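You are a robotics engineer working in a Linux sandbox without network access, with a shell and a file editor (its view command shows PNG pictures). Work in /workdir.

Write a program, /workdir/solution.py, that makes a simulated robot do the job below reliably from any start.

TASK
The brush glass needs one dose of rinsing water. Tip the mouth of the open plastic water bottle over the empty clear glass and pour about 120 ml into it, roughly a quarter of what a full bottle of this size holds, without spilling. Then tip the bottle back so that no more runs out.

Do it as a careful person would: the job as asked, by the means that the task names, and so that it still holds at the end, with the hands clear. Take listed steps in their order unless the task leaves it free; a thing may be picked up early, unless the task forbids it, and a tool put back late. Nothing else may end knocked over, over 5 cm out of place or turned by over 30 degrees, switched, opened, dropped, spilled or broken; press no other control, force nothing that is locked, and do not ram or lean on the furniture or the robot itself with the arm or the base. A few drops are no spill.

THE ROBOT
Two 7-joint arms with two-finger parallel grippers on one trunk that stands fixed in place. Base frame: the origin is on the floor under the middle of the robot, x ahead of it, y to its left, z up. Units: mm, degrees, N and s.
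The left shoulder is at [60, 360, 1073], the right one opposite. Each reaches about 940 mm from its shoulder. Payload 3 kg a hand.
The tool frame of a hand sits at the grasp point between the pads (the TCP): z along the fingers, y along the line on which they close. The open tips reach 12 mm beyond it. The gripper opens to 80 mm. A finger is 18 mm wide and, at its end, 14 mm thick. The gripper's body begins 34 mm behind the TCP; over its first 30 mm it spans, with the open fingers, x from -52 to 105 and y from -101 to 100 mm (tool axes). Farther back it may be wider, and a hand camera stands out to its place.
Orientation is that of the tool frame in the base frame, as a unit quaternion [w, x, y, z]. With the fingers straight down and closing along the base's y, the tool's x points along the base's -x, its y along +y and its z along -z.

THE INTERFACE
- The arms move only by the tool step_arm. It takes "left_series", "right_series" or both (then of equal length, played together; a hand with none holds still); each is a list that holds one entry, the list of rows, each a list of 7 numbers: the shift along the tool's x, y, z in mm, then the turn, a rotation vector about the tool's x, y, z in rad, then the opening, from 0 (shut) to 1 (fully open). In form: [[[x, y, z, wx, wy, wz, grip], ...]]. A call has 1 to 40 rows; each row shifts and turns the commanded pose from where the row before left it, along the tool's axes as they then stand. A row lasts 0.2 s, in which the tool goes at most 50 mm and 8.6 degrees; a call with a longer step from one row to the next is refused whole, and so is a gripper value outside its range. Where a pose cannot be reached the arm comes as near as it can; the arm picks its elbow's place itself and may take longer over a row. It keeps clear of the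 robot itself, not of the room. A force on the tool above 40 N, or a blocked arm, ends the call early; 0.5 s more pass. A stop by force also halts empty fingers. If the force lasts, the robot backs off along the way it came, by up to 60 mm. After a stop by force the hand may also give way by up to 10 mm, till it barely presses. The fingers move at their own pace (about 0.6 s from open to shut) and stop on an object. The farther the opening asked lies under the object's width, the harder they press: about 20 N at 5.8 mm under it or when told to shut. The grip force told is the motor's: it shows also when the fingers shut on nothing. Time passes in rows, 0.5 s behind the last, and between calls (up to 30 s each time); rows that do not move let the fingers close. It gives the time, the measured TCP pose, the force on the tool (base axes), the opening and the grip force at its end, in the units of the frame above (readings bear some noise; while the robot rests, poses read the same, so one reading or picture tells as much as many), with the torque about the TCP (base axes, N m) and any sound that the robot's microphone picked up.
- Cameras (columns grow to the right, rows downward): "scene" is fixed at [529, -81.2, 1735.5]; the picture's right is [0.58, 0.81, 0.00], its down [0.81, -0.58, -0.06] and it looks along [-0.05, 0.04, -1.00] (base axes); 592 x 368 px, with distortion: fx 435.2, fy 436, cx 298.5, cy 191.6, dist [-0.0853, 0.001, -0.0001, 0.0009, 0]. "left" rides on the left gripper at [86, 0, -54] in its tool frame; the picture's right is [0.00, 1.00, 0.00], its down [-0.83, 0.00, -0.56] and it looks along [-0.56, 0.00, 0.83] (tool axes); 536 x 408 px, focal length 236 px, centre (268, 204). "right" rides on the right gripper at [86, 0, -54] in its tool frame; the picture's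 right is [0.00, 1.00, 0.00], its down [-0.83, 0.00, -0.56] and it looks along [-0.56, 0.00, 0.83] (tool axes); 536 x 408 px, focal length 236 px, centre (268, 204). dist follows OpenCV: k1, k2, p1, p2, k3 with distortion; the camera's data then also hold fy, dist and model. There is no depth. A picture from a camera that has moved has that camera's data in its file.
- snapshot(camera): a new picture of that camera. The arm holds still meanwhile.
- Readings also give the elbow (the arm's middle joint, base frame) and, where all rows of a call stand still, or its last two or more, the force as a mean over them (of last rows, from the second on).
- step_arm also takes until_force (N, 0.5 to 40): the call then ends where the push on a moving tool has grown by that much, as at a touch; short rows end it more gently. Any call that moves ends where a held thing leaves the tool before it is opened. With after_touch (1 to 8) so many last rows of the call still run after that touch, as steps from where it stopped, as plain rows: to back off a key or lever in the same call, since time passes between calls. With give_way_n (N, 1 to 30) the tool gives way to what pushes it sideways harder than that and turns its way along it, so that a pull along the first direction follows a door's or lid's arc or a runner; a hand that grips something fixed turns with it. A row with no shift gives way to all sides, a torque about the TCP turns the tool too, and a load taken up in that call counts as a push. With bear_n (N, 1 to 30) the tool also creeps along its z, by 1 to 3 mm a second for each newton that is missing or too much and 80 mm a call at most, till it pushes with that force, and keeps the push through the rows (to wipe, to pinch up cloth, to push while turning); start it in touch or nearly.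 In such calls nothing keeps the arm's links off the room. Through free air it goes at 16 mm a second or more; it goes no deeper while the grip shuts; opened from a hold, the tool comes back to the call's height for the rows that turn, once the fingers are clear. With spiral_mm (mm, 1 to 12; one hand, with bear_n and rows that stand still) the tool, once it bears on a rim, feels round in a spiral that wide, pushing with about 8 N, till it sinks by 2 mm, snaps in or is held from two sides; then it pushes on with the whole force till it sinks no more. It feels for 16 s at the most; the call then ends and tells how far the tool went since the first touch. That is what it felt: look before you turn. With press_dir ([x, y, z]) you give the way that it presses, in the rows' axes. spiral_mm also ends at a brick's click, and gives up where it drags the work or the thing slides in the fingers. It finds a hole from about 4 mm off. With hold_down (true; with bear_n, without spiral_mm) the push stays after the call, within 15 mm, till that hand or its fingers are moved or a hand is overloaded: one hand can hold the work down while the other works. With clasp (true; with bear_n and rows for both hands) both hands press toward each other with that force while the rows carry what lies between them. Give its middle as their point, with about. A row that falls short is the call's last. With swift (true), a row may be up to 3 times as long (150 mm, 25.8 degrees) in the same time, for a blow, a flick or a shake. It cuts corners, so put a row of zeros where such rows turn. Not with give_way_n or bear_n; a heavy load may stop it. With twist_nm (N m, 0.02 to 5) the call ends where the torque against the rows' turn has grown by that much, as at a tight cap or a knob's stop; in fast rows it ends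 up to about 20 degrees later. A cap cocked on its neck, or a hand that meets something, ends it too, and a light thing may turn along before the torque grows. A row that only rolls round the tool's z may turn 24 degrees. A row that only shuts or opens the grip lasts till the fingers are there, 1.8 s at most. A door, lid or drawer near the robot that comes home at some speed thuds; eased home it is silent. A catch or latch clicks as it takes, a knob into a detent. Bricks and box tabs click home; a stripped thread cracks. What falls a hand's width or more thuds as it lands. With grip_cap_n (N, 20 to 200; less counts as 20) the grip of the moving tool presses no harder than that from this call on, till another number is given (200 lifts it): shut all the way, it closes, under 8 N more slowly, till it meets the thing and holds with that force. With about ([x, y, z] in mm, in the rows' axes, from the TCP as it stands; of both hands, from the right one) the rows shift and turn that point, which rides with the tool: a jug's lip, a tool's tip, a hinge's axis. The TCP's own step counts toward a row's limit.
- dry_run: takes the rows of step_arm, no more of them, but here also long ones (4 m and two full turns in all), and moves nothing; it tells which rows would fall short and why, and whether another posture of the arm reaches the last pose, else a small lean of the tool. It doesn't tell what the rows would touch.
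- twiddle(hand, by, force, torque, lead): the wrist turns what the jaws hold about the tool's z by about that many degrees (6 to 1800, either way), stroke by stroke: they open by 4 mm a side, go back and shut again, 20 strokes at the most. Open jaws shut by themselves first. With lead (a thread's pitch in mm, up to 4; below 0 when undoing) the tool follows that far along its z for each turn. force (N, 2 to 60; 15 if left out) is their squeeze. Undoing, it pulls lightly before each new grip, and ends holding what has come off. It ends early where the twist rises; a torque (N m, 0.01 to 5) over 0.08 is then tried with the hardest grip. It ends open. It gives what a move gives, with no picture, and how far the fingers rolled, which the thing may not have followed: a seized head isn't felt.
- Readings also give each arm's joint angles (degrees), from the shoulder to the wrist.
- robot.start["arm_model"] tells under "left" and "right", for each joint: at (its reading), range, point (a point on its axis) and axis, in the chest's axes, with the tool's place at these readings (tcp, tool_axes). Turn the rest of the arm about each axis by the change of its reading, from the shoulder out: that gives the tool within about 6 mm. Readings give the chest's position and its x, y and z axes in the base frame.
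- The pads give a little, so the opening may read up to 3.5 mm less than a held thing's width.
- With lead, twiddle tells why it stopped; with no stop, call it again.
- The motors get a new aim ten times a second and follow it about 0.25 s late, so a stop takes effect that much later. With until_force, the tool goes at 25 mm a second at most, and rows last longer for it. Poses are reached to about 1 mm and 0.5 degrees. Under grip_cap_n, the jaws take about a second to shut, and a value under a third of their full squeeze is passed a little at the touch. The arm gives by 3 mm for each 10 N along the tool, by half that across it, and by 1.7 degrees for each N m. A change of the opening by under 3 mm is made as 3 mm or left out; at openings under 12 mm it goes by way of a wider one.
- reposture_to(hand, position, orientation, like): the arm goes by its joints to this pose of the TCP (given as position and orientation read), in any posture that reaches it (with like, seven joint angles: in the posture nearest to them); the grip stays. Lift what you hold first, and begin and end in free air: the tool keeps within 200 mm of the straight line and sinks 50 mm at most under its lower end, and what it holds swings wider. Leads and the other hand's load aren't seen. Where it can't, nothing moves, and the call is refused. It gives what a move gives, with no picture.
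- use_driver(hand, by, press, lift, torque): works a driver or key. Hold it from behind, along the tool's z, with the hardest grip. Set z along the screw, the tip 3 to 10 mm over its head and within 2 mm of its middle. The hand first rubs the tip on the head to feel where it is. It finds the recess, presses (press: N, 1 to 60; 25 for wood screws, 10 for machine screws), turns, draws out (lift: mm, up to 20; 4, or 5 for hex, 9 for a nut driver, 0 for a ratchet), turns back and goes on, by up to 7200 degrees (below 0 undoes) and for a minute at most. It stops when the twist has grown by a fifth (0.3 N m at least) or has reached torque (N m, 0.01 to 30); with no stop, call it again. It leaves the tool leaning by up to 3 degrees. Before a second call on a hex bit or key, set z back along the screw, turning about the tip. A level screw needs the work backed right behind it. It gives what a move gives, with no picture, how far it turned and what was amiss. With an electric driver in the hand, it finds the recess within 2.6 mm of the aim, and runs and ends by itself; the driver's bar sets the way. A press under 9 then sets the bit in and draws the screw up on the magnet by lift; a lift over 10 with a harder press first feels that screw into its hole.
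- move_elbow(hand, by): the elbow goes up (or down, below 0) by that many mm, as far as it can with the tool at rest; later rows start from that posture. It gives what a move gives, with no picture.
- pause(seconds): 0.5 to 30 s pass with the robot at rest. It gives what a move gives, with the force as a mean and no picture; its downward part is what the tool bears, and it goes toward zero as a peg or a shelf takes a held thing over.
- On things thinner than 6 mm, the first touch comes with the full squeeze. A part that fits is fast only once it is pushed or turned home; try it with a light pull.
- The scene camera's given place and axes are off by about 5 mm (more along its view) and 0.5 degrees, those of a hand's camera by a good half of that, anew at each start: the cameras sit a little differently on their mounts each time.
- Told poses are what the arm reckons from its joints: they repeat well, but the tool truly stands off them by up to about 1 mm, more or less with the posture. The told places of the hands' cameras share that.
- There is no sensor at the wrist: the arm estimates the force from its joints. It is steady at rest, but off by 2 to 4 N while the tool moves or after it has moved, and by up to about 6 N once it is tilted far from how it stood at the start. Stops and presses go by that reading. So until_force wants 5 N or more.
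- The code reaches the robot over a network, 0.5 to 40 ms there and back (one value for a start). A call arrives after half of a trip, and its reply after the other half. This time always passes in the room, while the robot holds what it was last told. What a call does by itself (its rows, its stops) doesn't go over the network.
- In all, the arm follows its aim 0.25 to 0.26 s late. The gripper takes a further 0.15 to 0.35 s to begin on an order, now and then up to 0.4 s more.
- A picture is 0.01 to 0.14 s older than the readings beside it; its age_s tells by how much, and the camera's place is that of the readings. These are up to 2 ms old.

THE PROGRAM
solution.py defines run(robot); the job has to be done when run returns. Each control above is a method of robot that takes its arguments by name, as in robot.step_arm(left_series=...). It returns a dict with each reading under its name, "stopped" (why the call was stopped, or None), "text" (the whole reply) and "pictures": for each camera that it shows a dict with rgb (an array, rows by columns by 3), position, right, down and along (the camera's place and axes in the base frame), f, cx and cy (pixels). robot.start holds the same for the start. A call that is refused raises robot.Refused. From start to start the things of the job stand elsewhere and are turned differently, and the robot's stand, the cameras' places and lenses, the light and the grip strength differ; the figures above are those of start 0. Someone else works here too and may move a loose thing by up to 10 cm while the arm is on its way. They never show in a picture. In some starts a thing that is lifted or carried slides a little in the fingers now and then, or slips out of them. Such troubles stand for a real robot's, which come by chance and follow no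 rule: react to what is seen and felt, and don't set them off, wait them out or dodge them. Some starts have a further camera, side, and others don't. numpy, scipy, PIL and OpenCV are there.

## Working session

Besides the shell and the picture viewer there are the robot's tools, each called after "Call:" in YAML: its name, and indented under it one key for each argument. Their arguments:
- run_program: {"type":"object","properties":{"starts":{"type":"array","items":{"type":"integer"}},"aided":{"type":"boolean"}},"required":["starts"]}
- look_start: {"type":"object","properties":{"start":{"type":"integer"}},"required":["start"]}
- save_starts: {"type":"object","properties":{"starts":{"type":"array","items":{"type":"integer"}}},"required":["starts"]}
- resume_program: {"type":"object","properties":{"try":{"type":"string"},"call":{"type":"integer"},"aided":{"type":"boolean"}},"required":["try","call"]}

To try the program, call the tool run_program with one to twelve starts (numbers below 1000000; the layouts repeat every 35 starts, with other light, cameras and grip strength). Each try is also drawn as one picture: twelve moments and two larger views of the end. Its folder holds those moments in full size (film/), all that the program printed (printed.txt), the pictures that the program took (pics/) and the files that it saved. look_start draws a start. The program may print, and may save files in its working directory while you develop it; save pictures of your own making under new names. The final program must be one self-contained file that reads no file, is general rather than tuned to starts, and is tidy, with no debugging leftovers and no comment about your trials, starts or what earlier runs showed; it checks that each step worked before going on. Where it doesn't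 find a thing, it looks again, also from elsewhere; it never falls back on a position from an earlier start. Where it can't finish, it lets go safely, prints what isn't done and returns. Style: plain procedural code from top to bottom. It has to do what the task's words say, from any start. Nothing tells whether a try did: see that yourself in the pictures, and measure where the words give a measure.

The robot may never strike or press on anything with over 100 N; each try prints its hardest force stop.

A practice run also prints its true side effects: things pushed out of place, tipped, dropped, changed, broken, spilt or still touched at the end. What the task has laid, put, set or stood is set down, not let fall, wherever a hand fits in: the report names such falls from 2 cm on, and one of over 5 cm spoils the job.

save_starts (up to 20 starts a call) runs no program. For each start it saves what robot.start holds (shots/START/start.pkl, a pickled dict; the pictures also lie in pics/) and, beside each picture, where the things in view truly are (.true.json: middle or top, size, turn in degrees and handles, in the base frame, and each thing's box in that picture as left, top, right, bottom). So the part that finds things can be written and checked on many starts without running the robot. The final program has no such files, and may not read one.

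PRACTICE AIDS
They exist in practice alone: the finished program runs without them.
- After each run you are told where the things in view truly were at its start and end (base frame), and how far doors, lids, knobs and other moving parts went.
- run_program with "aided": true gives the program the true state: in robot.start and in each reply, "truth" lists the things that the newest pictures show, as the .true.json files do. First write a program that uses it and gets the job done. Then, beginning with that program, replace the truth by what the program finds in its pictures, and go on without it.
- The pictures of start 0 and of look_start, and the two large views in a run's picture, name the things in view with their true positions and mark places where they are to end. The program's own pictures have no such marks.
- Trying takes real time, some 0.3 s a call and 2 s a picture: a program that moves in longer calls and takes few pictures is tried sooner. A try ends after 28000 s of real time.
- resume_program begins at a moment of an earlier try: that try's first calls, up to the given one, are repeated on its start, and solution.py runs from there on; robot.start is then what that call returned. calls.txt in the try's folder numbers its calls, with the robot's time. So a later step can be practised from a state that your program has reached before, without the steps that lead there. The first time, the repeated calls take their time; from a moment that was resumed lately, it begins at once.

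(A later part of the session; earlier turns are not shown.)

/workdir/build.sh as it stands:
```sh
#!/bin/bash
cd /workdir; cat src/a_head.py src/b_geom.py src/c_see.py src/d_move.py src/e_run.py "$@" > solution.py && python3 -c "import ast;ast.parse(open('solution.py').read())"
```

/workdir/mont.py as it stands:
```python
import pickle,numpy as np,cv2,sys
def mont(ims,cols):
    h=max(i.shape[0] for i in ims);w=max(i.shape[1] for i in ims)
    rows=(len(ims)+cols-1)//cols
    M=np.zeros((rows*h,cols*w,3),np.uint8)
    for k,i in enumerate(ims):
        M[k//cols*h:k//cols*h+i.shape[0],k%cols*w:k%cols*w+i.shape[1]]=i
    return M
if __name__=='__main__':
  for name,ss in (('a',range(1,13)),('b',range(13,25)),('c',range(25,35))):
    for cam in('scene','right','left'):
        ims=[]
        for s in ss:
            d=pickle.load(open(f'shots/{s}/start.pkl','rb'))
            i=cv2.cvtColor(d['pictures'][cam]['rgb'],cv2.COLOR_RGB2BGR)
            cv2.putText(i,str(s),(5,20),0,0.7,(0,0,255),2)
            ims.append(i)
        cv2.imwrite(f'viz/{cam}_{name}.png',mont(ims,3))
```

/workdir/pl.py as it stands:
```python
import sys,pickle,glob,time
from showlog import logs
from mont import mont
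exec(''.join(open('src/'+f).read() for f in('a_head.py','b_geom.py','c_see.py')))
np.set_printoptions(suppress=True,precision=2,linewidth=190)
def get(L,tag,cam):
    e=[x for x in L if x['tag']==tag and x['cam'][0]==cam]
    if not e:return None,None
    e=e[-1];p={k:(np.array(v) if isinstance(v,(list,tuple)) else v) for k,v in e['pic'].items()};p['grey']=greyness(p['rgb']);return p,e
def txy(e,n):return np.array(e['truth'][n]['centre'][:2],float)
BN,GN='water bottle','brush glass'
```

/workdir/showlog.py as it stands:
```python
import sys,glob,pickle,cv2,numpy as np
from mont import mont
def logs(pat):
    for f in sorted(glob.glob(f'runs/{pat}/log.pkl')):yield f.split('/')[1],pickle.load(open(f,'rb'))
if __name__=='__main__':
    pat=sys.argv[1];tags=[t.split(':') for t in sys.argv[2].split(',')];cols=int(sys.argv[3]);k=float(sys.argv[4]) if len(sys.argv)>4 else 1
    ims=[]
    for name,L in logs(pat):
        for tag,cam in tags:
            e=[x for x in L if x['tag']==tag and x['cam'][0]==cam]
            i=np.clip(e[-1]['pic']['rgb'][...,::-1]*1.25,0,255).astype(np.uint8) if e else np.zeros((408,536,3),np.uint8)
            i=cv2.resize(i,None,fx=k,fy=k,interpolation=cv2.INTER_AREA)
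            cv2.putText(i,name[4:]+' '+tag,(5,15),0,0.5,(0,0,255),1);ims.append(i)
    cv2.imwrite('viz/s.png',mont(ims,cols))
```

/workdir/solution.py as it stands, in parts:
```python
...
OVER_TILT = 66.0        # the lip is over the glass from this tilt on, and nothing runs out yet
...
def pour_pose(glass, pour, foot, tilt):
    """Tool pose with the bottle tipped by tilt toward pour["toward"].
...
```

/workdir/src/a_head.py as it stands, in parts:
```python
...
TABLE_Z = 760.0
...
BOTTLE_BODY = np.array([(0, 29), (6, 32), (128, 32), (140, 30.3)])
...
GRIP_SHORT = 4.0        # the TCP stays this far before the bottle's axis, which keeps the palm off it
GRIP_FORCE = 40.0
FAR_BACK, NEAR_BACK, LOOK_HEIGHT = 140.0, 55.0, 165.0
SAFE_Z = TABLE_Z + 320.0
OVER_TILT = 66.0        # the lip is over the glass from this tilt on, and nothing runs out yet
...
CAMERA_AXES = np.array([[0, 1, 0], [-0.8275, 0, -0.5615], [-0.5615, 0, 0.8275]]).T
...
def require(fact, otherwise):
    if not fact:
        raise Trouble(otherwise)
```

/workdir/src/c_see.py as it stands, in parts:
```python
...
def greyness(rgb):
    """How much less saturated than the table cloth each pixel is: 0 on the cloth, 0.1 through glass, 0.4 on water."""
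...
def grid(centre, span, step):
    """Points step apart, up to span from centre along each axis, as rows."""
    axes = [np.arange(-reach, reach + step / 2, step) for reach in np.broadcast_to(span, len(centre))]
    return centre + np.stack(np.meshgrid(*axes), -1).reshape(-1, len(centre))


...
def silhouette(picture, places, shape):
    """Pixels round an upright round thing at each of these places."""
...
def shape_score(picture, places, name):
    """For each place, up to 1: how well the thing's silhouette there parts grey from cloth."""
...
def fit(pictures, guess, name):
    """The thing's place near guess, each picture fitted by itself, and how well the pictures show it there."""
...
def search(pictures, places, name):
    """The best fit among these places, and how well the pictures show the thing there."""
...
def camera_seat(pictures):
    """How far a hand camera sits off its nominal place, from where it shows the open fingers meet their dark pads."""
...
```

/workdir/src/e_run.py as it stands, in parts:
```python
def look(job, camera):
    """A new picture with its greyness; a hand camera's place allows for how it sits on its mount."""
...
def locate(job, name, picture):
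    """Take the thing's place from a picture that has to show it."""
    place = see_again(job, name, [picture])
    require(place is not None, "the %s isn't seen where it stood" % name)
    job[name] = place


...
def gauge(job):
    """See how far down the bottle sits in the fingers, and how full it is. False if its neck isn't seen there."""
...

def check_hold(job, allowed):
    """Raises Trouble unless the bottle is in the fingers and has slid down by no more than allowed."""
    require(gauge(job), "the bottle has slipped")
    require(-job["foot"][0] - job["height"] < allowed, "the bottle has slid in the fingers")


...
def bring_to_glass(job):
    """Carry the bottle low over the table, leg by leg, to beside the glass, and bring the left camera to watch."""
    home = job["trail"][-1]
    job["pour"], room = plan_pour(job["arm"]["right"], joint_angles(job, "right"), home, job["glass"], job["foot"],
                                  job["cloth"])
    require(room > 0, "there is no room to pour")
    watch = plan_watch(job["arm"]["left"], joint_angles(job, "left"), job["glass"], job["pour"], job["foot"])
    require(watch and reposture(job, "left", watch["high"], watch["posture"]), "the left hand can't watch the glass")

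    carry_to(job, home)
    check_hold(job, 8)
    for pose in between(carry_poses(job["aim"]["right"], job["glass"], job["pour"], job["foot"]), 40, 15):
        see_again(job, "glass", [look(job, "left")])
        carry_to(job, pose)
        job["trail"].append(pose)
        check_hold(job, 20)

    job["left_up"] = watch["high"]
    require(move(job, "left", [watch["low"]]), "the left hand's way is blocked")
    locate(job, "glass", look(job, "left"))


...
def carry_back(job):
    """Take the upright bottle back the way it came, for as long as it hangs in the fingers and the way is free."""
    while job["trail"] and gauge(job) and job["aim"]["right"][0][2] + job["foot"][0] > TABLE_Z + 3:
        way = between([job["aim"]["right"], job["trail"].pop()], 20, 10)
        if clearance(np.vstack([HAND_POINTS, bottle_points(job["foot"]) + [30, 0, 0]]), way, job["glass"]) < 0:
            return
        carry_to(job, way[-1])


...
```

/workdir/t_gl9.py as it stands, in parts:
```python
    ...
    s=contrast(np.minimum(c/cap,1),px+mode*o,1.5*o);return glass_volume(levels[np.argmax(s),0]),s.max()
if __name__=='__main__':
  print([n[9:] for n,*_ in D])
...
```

View /workdir/viz/s.png

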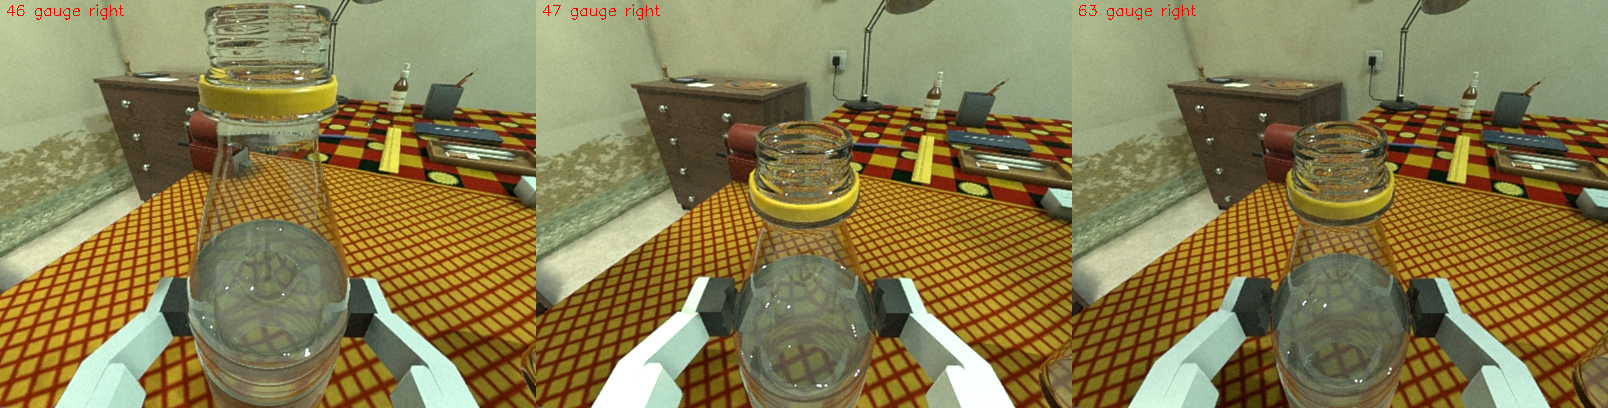

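```bash
cd /workdir && python3 - <<'E'
def sub(f,a,b,n=1):
    s=open(f).read();assert s.count(a)==n,(f,a,s.count(a));open(f,'w').write(s.replace(a,b))
sub('src/a_head.py','GRIP_FORCE = 40.0\n','GRIP_FORCE = 40.0\nMOST_SLIDE = 16.0       # a bottle that has slid farther down in the fingers is put down\n')
sub('src/e_run.py','''def check_hold(job, allowed):''','''def slide(job):
    return -job["foot"][0] - job["height"]


def check_hold(job, allowed):''')
sub('src/e_run.py','require(-job["foot"][0] - job["height"] < allowed,','require(slide(job) < allowed,')
sub('src/e_run.py','check_hold(job, 20)','check_hold(job, MOST_SLIDE)',2)
sub('src/e_run.py','gauge(job) and job["aim"]["right"][0][2] + job["foot"][0] > TABLE_Z + 3:','gauge(job) and slide(job) < MOST_SLIDE:')
sub('src/e_run.py','for as long as it hangs in the fingers and the way is free','for as long as it sits well in the fingers and the way is free')
E
./build.sh && awk 'length>120{print FILENAME": "FNR": "length}' solution.py; sed -n '/^# -* checking/,$p' solution.py
```

```text
# ---------------------------------------------------------------- checking

def beside_bottle(job, places):
    return places[np.linalg.norm(places - job["bottle"], axis=1) > 70]


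def see_again(job, name, pictures):
    """The thing's place in these pictures, or None if they don't show it. Raises Trouble if it has been moved."""
    places = grid(job[name], 108, 6)
    places = places[np.linalg.norm(places - job[name], axis=1) < 110]
    place, score = search(pictures, beside_bottle(job, places) if name == "glass" else places, name)
    if np.linalg.norm(place - job[name]) < 25:
        return place if score > 0.35 else None
    if score > max(0.45, fit(pictures, job[name], name)[1]) + 0.15 * len(pictures):
        job[name] = place
        raise Trouble("the %s has been moved" % name)
    return None


def locate(job, name, picture):
    """Take the thing's place from a picture that has to show it."""
    place = see_again(job, name, [picture])
    require(place is not None, "the %s isn't seen where it stood" % name)
    job[name] = place


def ring_before_hand(job, span):
    """Take the standing bottle's place from its neck ring, which has to show within span of where it's expected."""
    tcp, rot = tool_pose(job, "right")
    view = hand_view(look(job, "right"), job["seat"]["right"])
    ring = find_ring(view, rot.T @ (on_table(job["bottle"], RING_HEIGHT) - tcp), (4, span, span))
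    require(ring is not None, "the bottle's neck isn't seen before the hand")
    job["bottle"] = (tcp + rot @ ring)[:2]


def tilt_now(job):
    return np.degrees(np.arccos(np.clip(job["aim"]["right"][1][2, 0], -1, 1)))


def gauge(job):
    """See how far down the bottle sits in the fingers, and how full it is. False if its neck isn't seen there."""
    view = hand_view(look(job, "right"), job["seat"]["right"])
    ring = find_ring(view, np.array([RING_HEIGHT - job["height"] - 12, 0, GRIP_SHORT]), (18, 3, 3))
    if ring is None:
        return False
    job["foot"][0] = ring[0] - RING_HEIGHT
    if tilt_now(job) < 2 and not job["poured"]:
        job["levels"].append(bottle_level(view, ring))
    return True


def slide(job):
    return -job["foot"][0] - job["height"]


def check_hold(job, allowed):
    """Raises Trouble unless the bottle is in the fingers and has slid down by no more than allowed."""
    require(gauge(job), "the bottle has slipped")
    require(slide(job) < allowed, "the bottle has slid in the fingers")


# ---------------------------------------------------------------- the steps

def survey(job, camera_places):
    """Find the cloth, the bottle and the glass with both hands' cameras and the scene camera."""
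    for hand, place, target in zip(("left", "right"), camera_places, SURVEY_TARGETS):
        require(reposture(job, hand, camera_pose(place, target, 0), job["arm"][hand]["at"]),
                "the %s hand can't get to its view of the table" % hand)
    pictures = [look(job, camera) for camera in ("left", "right", "scene")]
    job["cloth"] = find_cloth(pictures[:2])
    require(job["cloth"] is not None, "the table cloth isn't found")
    places = grid(WORK_MIDDLE, 600, 6)
    in_reach = np.linalg.norm(places - job["arm"]["right"]["point"][0, :2], axis=1) < REACH
    places = places[in_reach & (cloth_margin(job["cloth"], places) > 0)]
    job["bottle"], score = search(pictures, places, "bottle")
    require(score > 0.9, "the bottle isn't found")
    job["glass"], score = search(pictures, beside_bottle(job, places), "glass")
    require(score > 1.0, "the glass isn't found")


def take_bottle(job):
    """Come at the bottle from the side, looking at it and at the glass on the way, and grip it."""
    for _ in range(2):
        grip = plan_grip(job["arm"]["right"], job["bottle"], job["glass"], job["cloth"])
        require(grip, "there is no room to take the bottle")
        way = approach_poses(job["bottle"], grip["yaw"], grip["height"])
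        require(reposture(job, "right", way[0], grip["posture"]), "the hand can't get over the bottle")
        picture = look(job, "right")
        locate(job, "bottle", picture)
    see_again(job, "glass", [picture, look(job, "left"), look(job, "scene")])

    require(move(job, "right", way[1:2]), "the way down to the bottle is blocked")
    picture = look(job, "right")
    locate(job, "bottle", picture)
    see_again(job, "glass", [picture, look(job, "left"), look(job, "scene")])

    for stations, stride, span in ((slice(2, 4), 30, 14), (slice(4, 5), 15, 8)):
        way = approach_poses(job["bottle"], grip["yaw"], grip["height"])
        require(move(job, "right", way[stations], stride), "the way to the bottle is blocked")
        ring_before_hand(job, span)

    set_fingers(job, 0.0)
    job.update(holding=True, height=grip["height"], foot=np.array([-grip["height"], 0, GRIP_SHORT]))
    job["trail"].append(way[-1])
    require(50 < job["reply"]["right_finger_gap"] < 68, "the fingers haven't closed on the bottle")
    check_hold(job, 6)


def carry_to(job, pose):
    """Take the upright bottle to pose, with its foot as high as planned however it sits in the fingers."""
    tcp = on_table(pose[0], job["pour"]["lift"] - job["foot"][0])
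    require(move(job, "right", [(tcp, pose[1])], 15, 5), "the bottle's way is blocked")
    job["bottle"] = (tcp + pose[1] @ job["foot"])[:2]


def bring_to_glass(job):
    """Carry the bottle low over the table, leg by leg, to beside the glass, and bring the left camera to watch."""
    home = job["trail"][-1]
    job["pour"], room = plan_pour(job["arm"]["right"], joint_angles(job, "right"), home, job["glass"], job["foot"],
                                  job["cloth"])
    require(room > 0, "there is no room to pour")
    watch = plan_watch(job["arm"]["left"], joint_angles(job, "left"), job["glass"], job["pour"], job["foot"])
    require(watch and reposture(job, "left", watch["high"], watch["posture"]), "the left hand can't watch the glass")

    carry_to(job, home)
    check_hold(job, 8)
    for pose in between(carry_poses(job["aim"]["right"], job["glass"], job["pour"], job["foot"]), 40, 15):
        see_again(job, "glass", [look(job, "left")])
        carry_to(job, pose)
        job["trail"].append(pose)
        check_hold(job, MOST_SLIDE)

    job["left_up"] = watch["high"]
    require(move(job, "left", [watch["low"]]), "the left hand's way is blocked")
    locate(job, "glass", look(job, "left"))


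def tip(job, tilt, pace):
    """Tip the bottle to this tilt, by pace degrees a row."""
    tilts = np.linspace(tilt_now(job), tilt, int(abs(tilt - tilt_now(job)) / pace) + 2)[1:]
    poses = [pour_pose(job["glass"], job["pour"], job["foot"], angle) for angle in tilts]
    require(move(job, "right", poses, 15), "the bottle can't be tipped")


def measure(job, empty, expected, sure):
    """What is in the glass: as seen, within the bounds that the bottle's tilt sets."""
    picture = look(job, "left")
    see_again(job, "glass", [picture])
    level = glass_level(picture, empty, job["glass"])
    seen = glass_volume(level) if level else expected if sure else 0
    job["poured"] = max(np.clip(seen, expected - 35 if sure else -np.inf, expected + 35), 1)
    return job["poured"]


def pour_dose(job):
    """Tip the bottle over the glass in ever smaller portions till the glass holds the dose."""
    level, clarity = max(job["levels"], key=lambda reading: reading[1])
    sure = clarity > 0.1 and level > LABEL_TOP + 4
    fill = bottle_volume(max(level, LABEL_TOP + 4) if clarity > 0.1 else 175)
    for tilt in np.linspace(0, OVER_TILT, 4)[1:]:
        tip(job, tilt, 3)
        check_hold(job, MOST_SLIDE)
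    empty = look(job, "left")
    locate(job, "glass", empty)

    kept = fill + 20
    tip(job, tilt_that_keeps(kept), 1)
    while True:
        kept -= np.clip(0.7 * (DOSE - job["poured"]) - 1.5, 2, 35)
        require(kept > 0, "the bottle is empty")
        tip(job, tilt_that_keeps(kept), 0.3)
        wait(job, 2.5)
        if measure(job, empty, fill - kept - HELD_BACK, sure) > DOSE - 2:
            tip(job, OVER_TILT, 2)
            wait(job, 1.5)
            if measure(job, empty, fill - kept - HELD_BACK, sure) > DOSE - 15:
                return
            tip(job, tilt_that_keeps(kept + 20), 1)
        gauge(job)
        require(job["reply"]["right_finger_gap"] > 40, "the bottle has slipped")


def carry_back(job):
    """Take the upright bottle back the way it came, for as long as it sits well in the fingers and the way is free."""
    while job["trail"] and gauge(job) and slide(job) < MOST_SLIDE:
        way = between([job["aim"]["right"], job["trail"].pop()], 20, 10)
        if clearance(np.vstack([HAND_POINTS, bottle_points(job["foot"]) + [30, 0, 0]]), way, job["glass"]) < 0:
            return
        carry_to(job, way[-1])


def set_down(job):
    """Lower the bottle till it bears on the table, and open the fingers."""
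    for _ in range(3):
        tcp, rot = job["aim"]["right"]
        touched = not move(job, "right", [(on_table(tcp, job["height"] - 6), rot)], 4, until_force=5)
        if not touched or not gauge(job) or job["aim"]["right"][0][2] + job["foot"][0] < TABLE_Z + 4:
            break
    set_fingers(job, 1.0)
    job["holding"] = False


def withdraw(job):
    """Take the open right hand up and back, clear of the bottle."""
    tcp, rot = job["aim"]["right"]
    if tcp[2] < SAFE_Z - 20:
        back = np.clip(FAR_BACK - (job["bottle"] - tcp[:2]) @ rot[:2, 2], 0, FAR_BACK)
        height = max(LOOK_HEIGHT, tcp[2] - TABLE_Z)
        stations = (min(back, 10), height), (back, height), (back, SAFE_Z - TABLE_Z)
        move(job, "right", [(on_table(tcp - rot[:, 2] * away, z), rot) for away, z in stations], 20)
    return job["aim"]["right"][0][2] > SAFE_Z - 40


def clear_away(job):
    """From wherever the job stands: tip the bottle back, put it down and take both hands up. True if they are clear."""
    try:
        if job["holding"] and tilt_now(job) > 2:
            if not gauge(job):
                job["pour"]["lift"] += 25
            tip(job, min(tilt_now(job), OVER_TILT), 2)
            tip(job, 0, 4)
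        if job["left_up"]:
            move(job, "left", [job["left_up"]])
            job["left_up"] = None
        if job["holding"]:
            carry_back(job)
    except (Trouble, job["robot"].Refused) as trouble:
        print("While putting the bottle back:", trouble)
    if job["holding"]:
        move(job, "right", [(job["aim"]["right"][0], level_hand(bearing(job["aim"]["right"][1][:, 2])))])
        set_down(job)
    return withdraw(job)


def run(robot):
    job = {"robot": robot, "reply": robot.start, "opening": {"left": 1.0, "right": 1.0}, "seat": {},
           "holding": False, "trail": [], "left_up": None, "levels": [], "poured": 0}
    job["arm"] = {hand: read_arm(robot.start, hand) for hand in ("left", "right")}
    job["aim"] = {hand: tool_pose(job, hand) for hand in ("left", "right")}

    for camera_places in [*SURVEY_PLACES] * 4:
        done = False
        try:
            survey(job, camera_places)
            take_bottle(job)
            bring_to_glass(job)
            pour_dose(job)
            done = True
        except (Trouble, robot.Refused) as trouble:
            print("Stopped:", trouble)
        clear = clear_away(job)
        if job["poured"] or not clear:
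            break

    if not done:
        print("Not done: the glass holds about %.0f of %.0f ml." % (job["poured"], DOSE))
    elif not clear:
        print("Not done: the dose is poured, but the right hand isn't clear of the bottle.")
    elif fit([look(job, "right")], job["bottle"], "bottle")[1] < 0.3:
        print("Not sure: the dose is poured, but the bottle isn't seen standing.")
    else:
        print("Poured about %.0f ml and put the bottle down." % job["poured"])
```

```bash
cd /workdir && python3 - <<'E'
def sub(f,a,b,n=1):
    s=open(f).read();assert s.count(a)==n,(f,a,s.count(a));open(f,'w').write(s.replace(a,b))
f='src/e_run.py'
sub(f,'''def check_hold(job, allowed):''','''def foot_height(job):
    return job["aim"]["right"][0][2] + job["foot"][0] - TABLE_Z


def check_hold(job, allowed):''')
sub(f,'gauge(job) and slide(job) < MOST_SLIDE:','gauge(job) and slide(job) < MOST_SLIDE and foot_height(job) > 8:')
sub(f,'for as long as it sits well in the fingers and the way is free','for as long as it hangs well in the fingers and the way is free')
sub(f,'job["aim"]["right"][0][2] + job["foot"][0] < TABLE_Z + 4:','foot_height(job) < 4:')
sub(f,'''"the left hand's way is blocked")
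    locate(job, "glass", look(job, "left"))
''','''"the left hand's way is blocked")


def aim_at_glass(job):
    """Aim the pour at where the left camera now sees the glass, and give that picture."""
    picture = look(job, "left")
    locate(job, "glass", picture)
    job["pour"]["glass"] = job["glass"]
    return picture
''')
sub(f,'pour_pose(job["glass"], job["pour"], job["foot"], angle)','pour_pose(job["pour"]["glass"], job["pour"], job["foot"], angle)')
sub(f,'''    for tilt in np.linspace(0, OVER_TILT, 4)[1:]:''','''    aim_at_glass(job)
    for tilt in np.linspace(0, OVER_TILT, 4)[1:]:''')
sub(f,'''    empty = look(job, "left")
    locate(job, "glass", empty)
''','''    empty = aim_at_glass(job)
''')
E
./build.sh && awk 'length>120{print FILENAME": "FNR": "length}' solution.py; cp solution.py final_candidate_1.py.txt; tail -30 solution.py
```

```text
def run(robot):
    job = {"robot": robot, "reply": robot.start, "opening": {"left": 1.0, "right": 1.0}, "seat": {},
           "holding": False, "trail": [], "left_up": None, "levels": [], "poured": 0}
    job["arm"] = {hand: read_arm(robot.start, hand) for hand in ("left", "right")}
    job["aim"] = {hand: tool_pose(job, hand) for hand in ("left", "right")}

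    for camera_places in [*SURVEY_PLACES] * 4:
        done = False
        try:
            survey(job, camera_places)
            take_bottle(job)
            bring_to_glass(job)
            pour_dose(job)
            done = True
        except (Trouble, robot.Refused) as trouble:
            print("Stopped:", trouble)
        clear = clear_away(job)
        if job["poured"] or not clear:
            break

    if not done:
        print("Not done: the glass holds about %.0f of %.0f ml." % (job["poured"], DOSE))
    elif not clear:
        print("Not done: the dose is poured, but the right hand isn't clear of the bottle.")
    elif fit([look(job, "right")], job["bottle"], "bottle")[1] < 0.3:
        print("Not sure: the dose is poured, but the bottle isn't seen standing.")
    else:
        print("Poured about %.0f ml and put the bottle down." % job["poured"])
```

Call:
run_program:
  starts: [41020,41021,41022,41023,41024,41025,41026,41027,41028,41029,41030,41031]

```text
start 41020: the program ran to its end; ended at 89 s after 87 calls; force stops 0; side effects: none; picture: runs/014_start41020/film.png
truly, at the start (base frame, mm): water bottle middle [510.0, -37.0, 866.0], turned 62.0 degrees; brush glass middle [683.0, -100.0, 806.0], turned -105.0 degrees; lid middle [523.0, 99.0, 766.0], turned -45.0 degrees
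truly, at the end (base frame, mm): water bottle middle [510.0, -37.0, 866.0], turned 62.0 degrees; brush glass middle [683.0, -100.0, 806.0], turned -105.0 degrees; lid middle [523.0, 99.0, 766.0], turned -45.0 degrees
truly, parts that move: sharpener crank turns from 0 (shut) to 360 (open) degrees: 0 at the start, 0 to 0 on the way, 0 at the end
Poured about 122 ml and put the bottle down.

start 41021: the program ran to its end; ended at 193 s after 188 calls; force stops 0; side effects: none; picture: runs/014_start41021/film.png
truly, at the start (base frame, mm): water bottle middle [701.0, 39.0, 866.0], turned -66.0 degrees; brush glass middle [825.0, -123.0, 806.0], turned 78.0 degrees; lid middle [523.0, 99.0, 766.0], turned -45.0 degrees; shavings tray middle [602.0, 388.0, 783.0], turned -45.0 degrees; sharpener crank middle [539.0, 451.0, 811.0], turned to 0.0 degrees (shut 0.0, open 360.0)
truly, at the end (base frame, mm): water bottle middle [699.0, 39.0, 866.0], turned -73.0 degrees; brush glass middle [825.0, -123.0, 806.0], turned 78.0 degrees; lid middle [523.0, 99.0, 766.0], turned -45.0 degrees
truly, parts that move: sharpener crank turns from 0 (shut) to 360 (open) degrees: 0 at the start, 0 to 0 on the way, 0 at the end; eraser case lid turns from 0 (shut) to 120 (open) degrees: -0 at the start, -0 to -0 on the way, -0 at the end; plain ear cup turns from 0 (shut) to 95 (open) degrees: 0 at the start, 0 to 0 on the way, 0 at the end
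Stopped: the bottle has slid in the fingers
Stopped: the bottle has slid in the fingers
Stopped: the bottle has slid in the fingers
Poured about 121 ml and put the bottle down.

start 41022: the program ran to its end; ended at 94 s after 97 calls; force stops 0; side effects: none; picture: runs/014_start41022/film.png
truly, at the start (base frame, mm): water bottle middle [758.0, 129.0, 866.0], turned -162.0 degrees; brush glass middle [799.0, -32.0, 806.0], turned 165.0 degrees; lid middle [594.0, 170.0, 766.0], turned -45.0 degrees
truly, at the end (base frame, mm): water bottle middle [759.0, 128.0, 866.0], turned -160.0 degrees; brush glass middle [799.0, -32.0, 806.0], turned 165.0 degrees; lid middle [594.0, 170.0, 766.0], turned -45.0 degrees
truly, parts that move: eraser case lid turns from 0 (shut) to 120 (open) degrees: -0 at the start, -0 to -0 on the way, -0 at the end; sharpener crank turns from 0 (shut) to 360 (open) degrees: 0 at the start, 0 to 0 on the way, 0 at the end
Poured about 117 ml and put the bottle down.

start 41023: the program ran to its end; ended at 97 s after 97 calls; force stops 0; side effects: none; picture: runs/014_start41023/film.png
truly, at the start (base frame, mm): water bottle middle [808.0, -12.0, 866.0], turned -48.0 degrees; brush glass middle [816.0, -209.0, 806.0], turned 1.0 degrees; lid middle [559.0, 135.0, 766.0], turned -45.0 degrees; shavings tray middle [637.0, 423.0, 783.0], turned -45.0 degrees; sharpener crank middle [575.0, 486.0, 811.0], turned to 0.0 degrees (shut 0.0, open 360.0)
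truly, at the end (base frame, mm): water bottle middle [808.0, -12.0, 866.0], turned -49.0 degrees; brush glass middle [816.0, -209.0, 806.0], turned 1.0 degrees; lid middle [559.0, 135.0, 766.0], turned -45.0 degrees
truly, parts that move: sharpener crank turns from 0 (shut) to 360 (open) degrees: 0 at the start, 0 to 0 on the way, 0 at the end; eraser case lid turns from 0 (shut) to 120 (open) degrees: -0 at the start, -0 to -0 on the way, -0 at the end; plain ear cup turns from 0 (shut) to 95 (open) degrees: 0 at the start, 0 to 0 on the way, 0 at the end; keyed ear cup turns from 0 (shut) to 95 (open) degrees: 0 at the start, 0 to 0 on the way, 0 at the end
Poured about 114 ml and put the bottle down.

start 41024: the program ran to its end; ended at 96 s after 97 calls; force stops 0; side effects: none; picture: runs/014_start41024/film.png
truly, at the start (base frame, mm): water bottle middle [854.0, 39.0, 866.0], turned -114.0 degrees; brush glass middle [926.0, -184.0, 806.0], turned -176.0 degrees; lid middle [594.0, 170.0, 766.0], turned -45.0 degrees
truly, at the end (base frame, mm): water bottle middle [855.0, 40.0, 866.0], turned -112.0 degrees; brush glass middle [926.0, -184.0, 806.0], turned -176.0 degrees; lid middle [594.0, 170.0, 766.0], turned -45.0 degrees; eraser case lid middle [1108.0, 161.0, 787.0], turned to -0.0 degrees (shut 0.0, open 120.0)
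truly, parts that move: eraser case lid turns from 0 (shut) to 120 (open) degrees: -0 at the start, -0 to -0 on the way, -0 at the end; plain ear cup turns from 0 (shut) to 95 (open) degrees: 0 at the start, 0 to 0 on the way, 0 at the end; keyed ear cup turns from 0 (shut) to 95 (open) degrees: 0 at the start, 0 to 0 on the way, 0 at the end
Poured about 117 ml and put the bottle down.

start 41025: the program ran to its end; ended at 142 s after 138 calls; force stops 0; side effects: none; picture: runs/014_start41025/film.png
truly, at the start (base frame, mm): water bottle middle [696.0, 124.0, 866.0], turned -28.0 degrees; brush glass middle [873.0, -36.0, 806.0], turned -117.0 degrees; lid middle [559.0, 135.0, 766.0], turned -45.0 degrees; sharpener crank middle [575.0, 486.0, 811.0], turned to 0.0 degrees (shut 0.0, open 360.0); shavings tray middle [637.0, 423.0, 783.0], turned -45.0 degrees
truly, at the end (base frame, mm): water bottle middle [695.0, 124.0, 866.0], turned -35.0 degrees; brush glass middle [873.0, -36.0, 806.0], turned -117.0 degrees; lid middle [559.0, 135.0, 766.0], turned -45.0 degrees; eraser case lid middle [1073.0, 126.0, 787.0], turned to -0.0 degrees (shut 0.0, open 120.0)
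truly, parts that move: sharpener crank turns from 0 (shut) to 360 (open) degrees: 0 at the start, 0 to 0 on the way, 0 at the end; eraser case lid turns from 0 (shut) to 120 (open) degrees: -0 at the start, -0 to -0 on the way, -0 at the end; plain ear cup turns from 0 (shut) to 95 (open) degrees: 0 at the start, 0 to 0 on the way, 0 at the end
Stopped: the bottle has slid in the fingers
Stopped: the bottle isn't seen where it stood
Poured about 122 ml and put the bottle down.

start 41026: the program ran to its end; ended at 116 s after 131 calls; force stops 0; side effects: none; picture: runs/014_start41026/film.png
truly, at the start (base frame, mm): water bottle middle [590.0, 252.0, 866.0], turned 123.0 degrees; brush glass middle [865.0, -190.0, 806.0], turned 75.0 degrees; lid middle [559.0, 134.0, 766.0], turned -45.0 degrees; sharpener crank middle [575.0, 486.0, 811.0], turned to 0.0 degrees (shut 0.0, open 360.0); shavings tray middle [637.0, 423.0, 783.0], turned -45.0 degrees
truly, at the end (base frame, mm): water bottle middle [590.0, 252.0, 866.0], turned 124.0 degrees; brush glass middle [865.0, -190.0, 806.0], turned 75.0 degrees; lid middle [559.0, 134.0, 766.0], turned -45.0 degrees; shavings tray middle [637.0, 423.0, 783.0], turned -45.0 degrees
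truly, parts that move: sharpener crank turns from 0 (shut) to 360 (open) degrees: 0 at the start, 0 to 0 on the way, 0 at the end; eraser case lid turns from 0 (shut) to 120 (open) degrees: -0 at the start, -0 to -0 on the way, -0 at the end; plain ear cup turns from 0 (shut) to 95 (open) degrees: 0 at the start, 0 to 0 on the way, 0 at the end
Poured about 116 ml and put the bottle down.

start 41027: the program ran to its end; ended at 84 s after 82 calls; force stops 0; side effects: none; picture: runs/014_start41027/film.png
truly, at the start (base frame, mm): water bottle middle [563.0, 34.0, 866.0], turned 148.0 degrees; brush glass middle [707.0, 5.0, 806.0], turned 134.0 degrees; lid middle [559.0, 135.0, 766.0], turned -45.0 degrees; sharpener crank middle [575.0, 486.0, 811.0], turned to 0.0 degrees (shut 0.0, open 360.0); shavings tray middle [637.0, 423.0, 783.0], turned -45.0 degrees
truly, at the end (base frame, mm): water bottle middle [564.0, 34.0, 866.0], turned 147.0 degrees; brush glass middle [707.0, 5.0, 806.0], turned 134.0 degrees; lid middle [559.0, 135.0, 766.0], turned -45.0 degrees; shavings tray middle [637.0, 423.0, 783.0], turned -45.0 degrees
truly, parts that move: sharpener crank turns from 0 (shut) to 360 (open) degrees: 0 at the start, 0 to 0 on the way, 0 at the end
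Poured about 120 ml and put the bottle down.

start 41028: the program ran to its end; ended at 96 s after 102 calls; force stops 0; side effects: none; picture: runs/014_start41028/film.png
truly, at the start (base frame, mm): water bottle middle [646.0, 247.0, 866.0], turned 135.0 degrees; brush glass middle [849.0, 26.0, 806.0], turned 14.0 degrees; lid middle [594.0, 170.0, 766.0], turned -45.0 degrees
truly, at the end (base frame, mm): water bottle middle [648.0, 247.0, 866.0], turned 135.0 degrees; brush glass middle [849.0, 26.0, 806.0], turned 14.0 degrees; lid middle [594.0, 170.0, 766.0], turned -45.0 degrees
truly, parts that move: sharpener crank turns from 0 (shut) to 360 (open) degrees: 0 at the start, 0 to 0 on the way, 0 at the end; eraser case lid turns from 0 (shut) to 120 (open) degrees: -0 at the start, -0 to -0 on the way, -0 at the end
Poured about 125 ml and put the bottle down.

start 41029: the program ran to its end; ended at 99 s after 106 calls; force stops 0; side effects: none; picture: runs/014_start41029/film.png
truly, at the start (base frame, mm): water bottle middle [614.0, 174.0, 866.0], turned 38.0 degrees; brush glass middle [684.0, -49.0, 806.0], turned 21.0 degrees; sharpener crank middle [575.0, 486.0, 811.0], turned to 0.0 degrees (shut 0.0, open 360.0); shavings tray middle [637.0, 423.0, 783.0], turned -45.0 degrees; lid middle [559.0, 135.0, 766.0], turned -45.0 degrees; sponge middle [785.0, 502.0, 776.0]
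truly, at the end (base frame, mm): water bottle middle [614.0, 173.0, 866.0], turned 45.0 degrees; brush glass middle [684.0, -49.0, 806.0], turned 21.0 degrees; lid middle [559.0, 135.0, 766.0], turned -45.0 degrees
truly, parts that move: sharpener crank turns from 0 (shut) to 360 (open) degrees: 0 at the start, 0 to 0 on the way, 0 at the end
Poured about 125 ml and put the bottle down.

start 41030: the program ran to its end; ended at 91 s after 91 calls; force stops 0; side effects: none; picture: runs/014_start41030/film.png
truly, at the start (base frame, mm): water bottle middle [682.0, 64.0, 866.0], turned 81.0 degrees; brush glass middle [799.0, -75.0, 806.0], turned -166.0 degrees; sharpener crank middle [645.0, 486.0, 811.0], turned to 0.0 degrees (shut 0.0, open 360.0); lid middle [629.0, 134.0, 766.0], turned -45.0 degrees; shavings tray middle [708.0, 423.0, 783.0], turned -45.0 degrees
truly, at the end (base frame, mm): water bottle middle [681.0, 64.0, 866.0], turned 80.0 degrees; brush glass middle [799.0, -75.0, 806.0], turned -166.0 degrees; lid middle [629.0, 134.0, 766.0], turned -45.0 degrees
truly, parts that move: sharpener crank turns from 0 (shut) to 360 (open) degrees: 0 at the start, 0 to 0 on the way, 0 at the end
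Poured about 117 ml and put the bottle down.

start 41031: the program ran to its end; ended at 93 s after 91 calls; force stops 0; side effects: none; picture: runs/014_start41031/film.png
truly, at the start (base frame, mm): water bottle middle [730.0, 4.0, 866.0], turned 133.0 degrees; brush glass middle [909.0, -15.0, 806.0], turned 123.0 degrees; lid middle [594.0, 170.0, 766.0], turned -45.0 degrees; sharpener crank middle [610.0, 521.0, 811.0], turned to 0.0 degrees (shut 0.0, open 360.0); shavings tray middle [672.0, 459.0, 783.0], turned -45.0 degrees
truly, at the end (base frame, mm): water bottle middle [730.0, 5.0, 866.0], turned 133.0 degrees; brush glass middle [909.0, -15.0, 806.0], turned 123.0 degrees; lid middle [594.0, 170.0, 766.0], turned -45.0 degrees; eraser case lid middle [1108.0, 161.0, 787.0], turned to -0.0 degrees (shut 0.0, open 120.0)
truly, parts that move: sharpener crank turns from 0 (shut) to 360 (open) degrees: 0 at the start, 0 to 0 on the way, 0 at the end; eraser case lid turns from 0 (shut) to 120 (open) degrees: -0 at the start, -0 to -0 on the way, -0 at the end; plain ear cup turns from 0 (shut) to 95 (open) degrees: 0 at the start, 0 to 0 on the way, 0 at the end
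Poured about 119 ml and put the bottle down.
```

```bash
cd /workdir && ls runs/014_start41025/pics | head -70 | tr '\n' ' '; cat runs/014_start41025/pics/$(ls runs/014_start41025/pics | grep json | sed -n 5p); echo; sed -n 1,60p runs/014_start41025/calls.txt | tr '\n' ';'
```

```text
000_left.json 000_left.png 000_right.json 000_right.png 000_scene.json 000_scene.png 000_side.json 000_side.png 003_left.json 003_left.png 004_right.json 004_right.png 005_scene.json 005_scene.png 008_right.json 008_right.png 010_right.json 010_right.png 011_left.json 011_left.png 012_scene.json 012_scene.png 014_right.json 014_right.png 015_left.json 015_left.png 016_scene.json 016_scene.png 018_right.json 018_right.png 020_right.json 020_right.png 023_right.json 023_right.png 026_right.json 026_right.png 027_right.json 027_right.png 031_right.json 031_right.png 038_left.json 038_left.png 039_right.json 039_right.png 040_scene.json 040_scene.png 043_right.json 043_right.png 045_right.json 045_right.png 046_left.json 046_left.png 047_scene.json 047_scene.png 049_right.json 049_right.png 054_left.json 054_left.png 055_right.json 055_right.png 056_scene.json 056_scene.png 058_right.json 058_right.png 061_right.json 061_right.png 062_left.json 062_left.png 063_scene.json 063_scene.png {"position": [450.0, 360.5, 1269.8], "right": [0.7843, 0.6203, 0.0006], "down": [0.4721, -0.5975, 0.6482], "along": [0.4025, -0.5081, -0.7615], "f": 235.6, "cx": 268.0, "cy": 204.0, "age_s": 0.128}
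1 2.0 s reposture_to;2 3.9 s reposture_to;3 3.9 s snapshot;4 4.3 s snapshot;5 4.6 s snapshot;6 10.3 s reposture_to;7 10.3 s snapshot;8 11.8 s reposture_to;9 11.9 s snapshot;10 11.9 s snapshot;11 12.0 s snapshot;12 13.6 s step_arm;13 13.6 s snapshot;14 13.7 s snapshot;15 13.7 s snapshot;16 15.6 s step_arm;17 15.6 s snapshot;18 16.9 s step_arm;19 16.9 s snapshot;20 18.8 s step_arm;21 18.8 s snapshot;22 21.7 s reposture_to;23 23.6 s step_arm;24 23.6 s snapshot;25 23.6 s snapshot;26 24.4 s step_arm;27 25.4 s step_arm;28 25.4 s snapshot;29 26.8 s step_arm;30 30.7 s step_arm;31 33.4 s reposture_to;32 37.2 s reposture_to;33 37.2 s snapshot;34 37.3 s snapshot;35 37.3 s snapshot;36 43.0 s reposture_to;37 43.0 s snapshot;38 44.6 s reposture_to;39 44.6 s snapshot;40 44.7 s snapshot;41 44.8 s snapshot;42 46.5 s step_arm;43 46.5 s snapshot;44 49.1 s step_arm;45 50.4 s reposture_to;46 53.9 s reposture_to;47 53.9 s snapshot;48 54.0 s snapshot;49 54.0 s snapshot;50 58.9 s reposture_to;51 58.9 s snapshot;52 60.3 s reposture_to;53 60.3 s snapshot;54 60.4 s snapshot;55 60.4 s snapshot;56 62.0 s step_arm;57 62.0 s snapshot;58 62.1 s snapshot;59 62.1 s snapshot;60 63.8 s step_arm;
```

```bash
cd /workdir && cat > fin.py <<'E'
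from pl import *
import json,os
def load(f):
    j=json.load(open(f[:-4]+'.json'));p={k:(np.array(v) if isinstance(v,list) else v) for k,v in j.items()};p['rgb']=cv2.imread(f)[...,::-1].copy();return p
def pics(d):return [(os.path.basename(f)[:-4],load(f)) for f in sorted(glob.glob(d+'/pics/*.png'))]
if __name__=='__main__':
    P=dict(pics('runs/014_start41025'));ims=[]
    for n in('014_right','039_right','043_right','045_right','049_right','065_right'):
        if n not in P:continue
        p=P[n];p['grey']=greyness(p['rgb']);places=grid(np.array([696.,124]),60,6)
        r=search([p],places,'bottle');print(n,r,fit([p],np.array([696.,124]),'bottle'))
        i=p['rgb'][...,::-1].copy()
        for q in silhouette(p,r[0][None],BOTTLE_BODY)[0]:cv2.circle(i,tuple(q.round().astype(int).tolist()),1,(255,0,0),-1)
        cv2.putText(i,n,(5,15),0,.5,(0,0,255));ims.append(i)
    cv2.imwrite('viz/s.png',mont(ims,3))
E
python3 fin.py; for d in runs/00[89]* runs/01[0-3]*; do grep -h "search.*bottle" $d/log.txt | sed -E 's/.*float32\(([-0-9.e]+)\).*/\1/' | sort -g | head -1; done | sort -g | head -20 | tr '\n' ' '
```

```text
014_right (array([692. , 122.5]), np.float32(0.5042907)) (array([692. , 122.5]), np.float32(0.5042907))
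039_right (array([690., 112.]), np.float32(0.5054995)) (array([690., 112.]), np.float32(0.5054995))
043_right (array([695.5, 122.5]), np.float32(0.6106382)) (array([695.5, 122.5]), np.float32(0.6106382))
045_right (array([694., 124.]), np.float32(0.62020504)) (array([694., 124.]), np.float32(0.62020504))
049_right (array([694., 120.]), np.float32(0.48010817)) (array([694., 120.]), np.float32(0.48010817))
065_right (array([693., 120.]), np.float32(0.49073514)) (array([693., 120.]), np.float32(0.49073514))
0.45401183 0.47721 0.4850874 0.4906136 0.49924758 0.50985676 0.513337 0.51947194 0.52039486 0.5410107 0.5445551 0.54510605 0.5534643 0.5564701 0.558322 0.56668204 0.56967103 0.5740042 0.5771633 0.5840436 
```

View /workdir/viz/s.png

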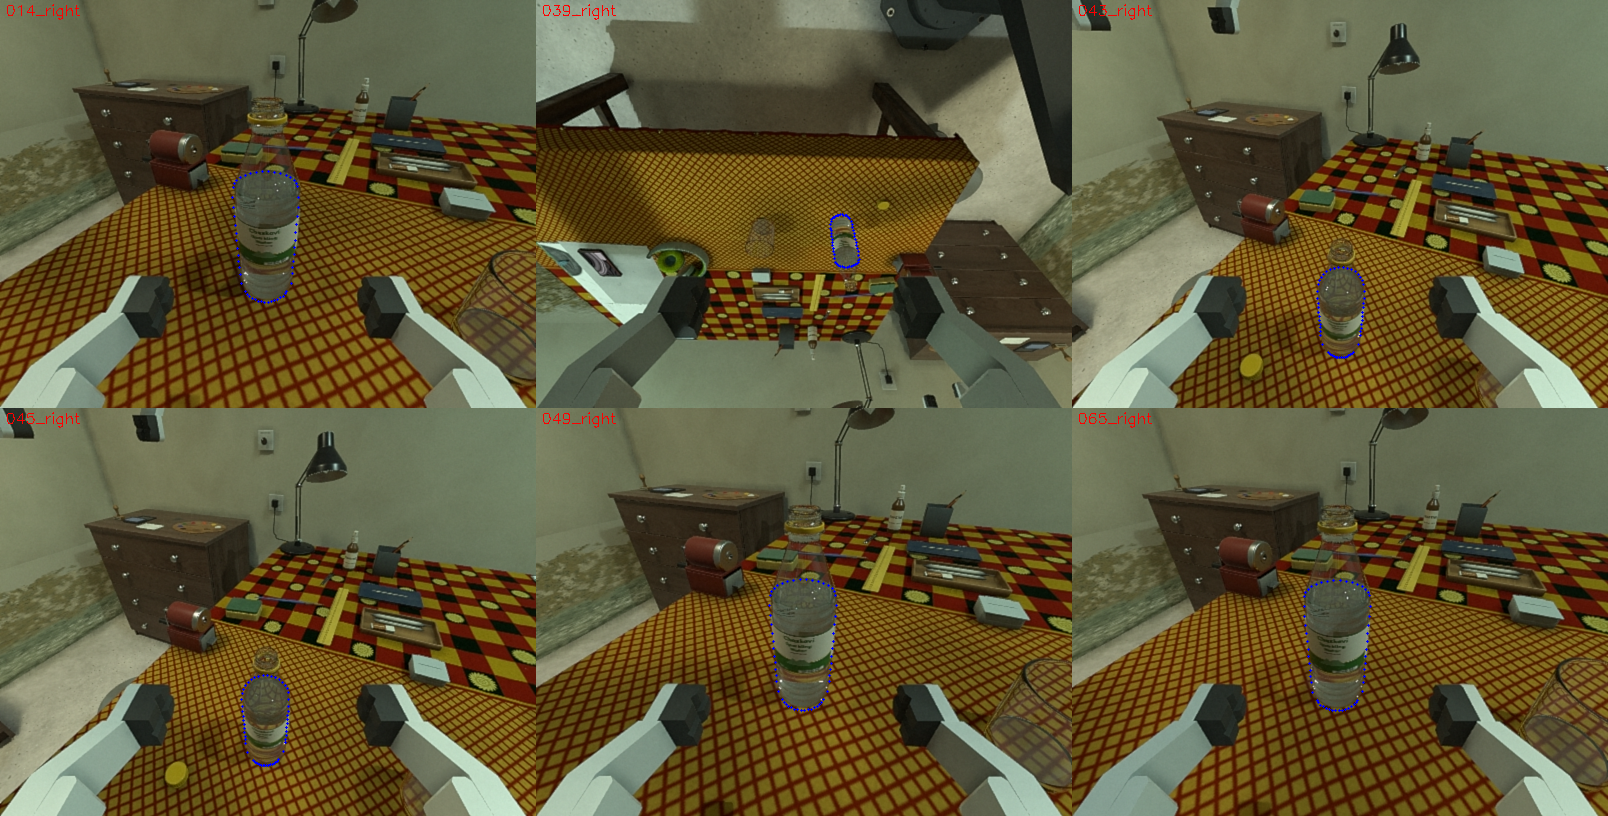

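```bash
cd /workdir && cat > t_rival.py <<'E'
from fin import *
P=dict(pics('runs/014_start41025'))
seat=camera_seat([P['000_right'],P['004_right']]);print(seat)
def axes(p):return np.column_stack([p['right'],p['down'],p['along']])@CAMERA_AXES.T
def prep(p):
    p=dict(p);p['grey']=greyness(p['rgb']);p['position']=p['position']+axes(p)@seat;return p
ims=[]
for n in('014_right','049_right','065_right'):
    p=prep(P[n]);c=np.array([695.,124]);places=grid(c,108,6);places=places[np.linalg.norm(places-c,axis=1)<110]
    s=np.maximum(shape_score(p,places,'bottle'),-.2);i=np.dstack([np.clip(p['grey']*600,0,255).astype(np.uint8)]*3).copy()
    for k in range(3):
        peak=places[np.argmax(s)];r=fit([p],peak,'bottle');print(n,peak,s.max(),r);s[np.linalg.norm(places-peak,axis=1)<30]=-9
        for q in silhouette(p,r[0][None],BOTTLE_BODY)[0]:cv2.circle(i,tuple(q.round().astype(int).tolist()),1,[(255,0,0),(0,255,0),(0,0,255)][k],-1)
    ims.append(i)
cv2.imwrite('viz/s.png',mont(ims,3))
E
python3 t_rival.py
```

```text
[0.4 1.1 1.7]
014_right [695. 124.] 0.48125696 (array([694., 124.]), np.float32(0.49949294))
014_right [719. 190.] 0.4365147 (array([721.5, 189. ]), np.float32(0.47102696))
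014_right [713. 148.] 0.26416394 (array([712.5, 147.5]), np.float32(0.27709657))
049_right [695. 124.] 0.40173528 (array([695.5, 121. ]), np.float32(0.47410902))
049_right [725. 184.] 0.3820106 (array([722. , 185.5]), np.float32(0.47437352))
049_right [719. 226.] 0.23188783 (array([719. , 228.5]), np.float32(0.23941138))
065_right [695. 124.] 0.41865635 (array([694.5, 121.5]), np.float32(0.4875421))
065_right [719. 190.] 0.38746986 (array([721.5, 186.5]), np.float32(0.48593798))
065_right [713. 148.] 0.24930964 (array([713. , 146.5]), np.float32(0.26373696))
```

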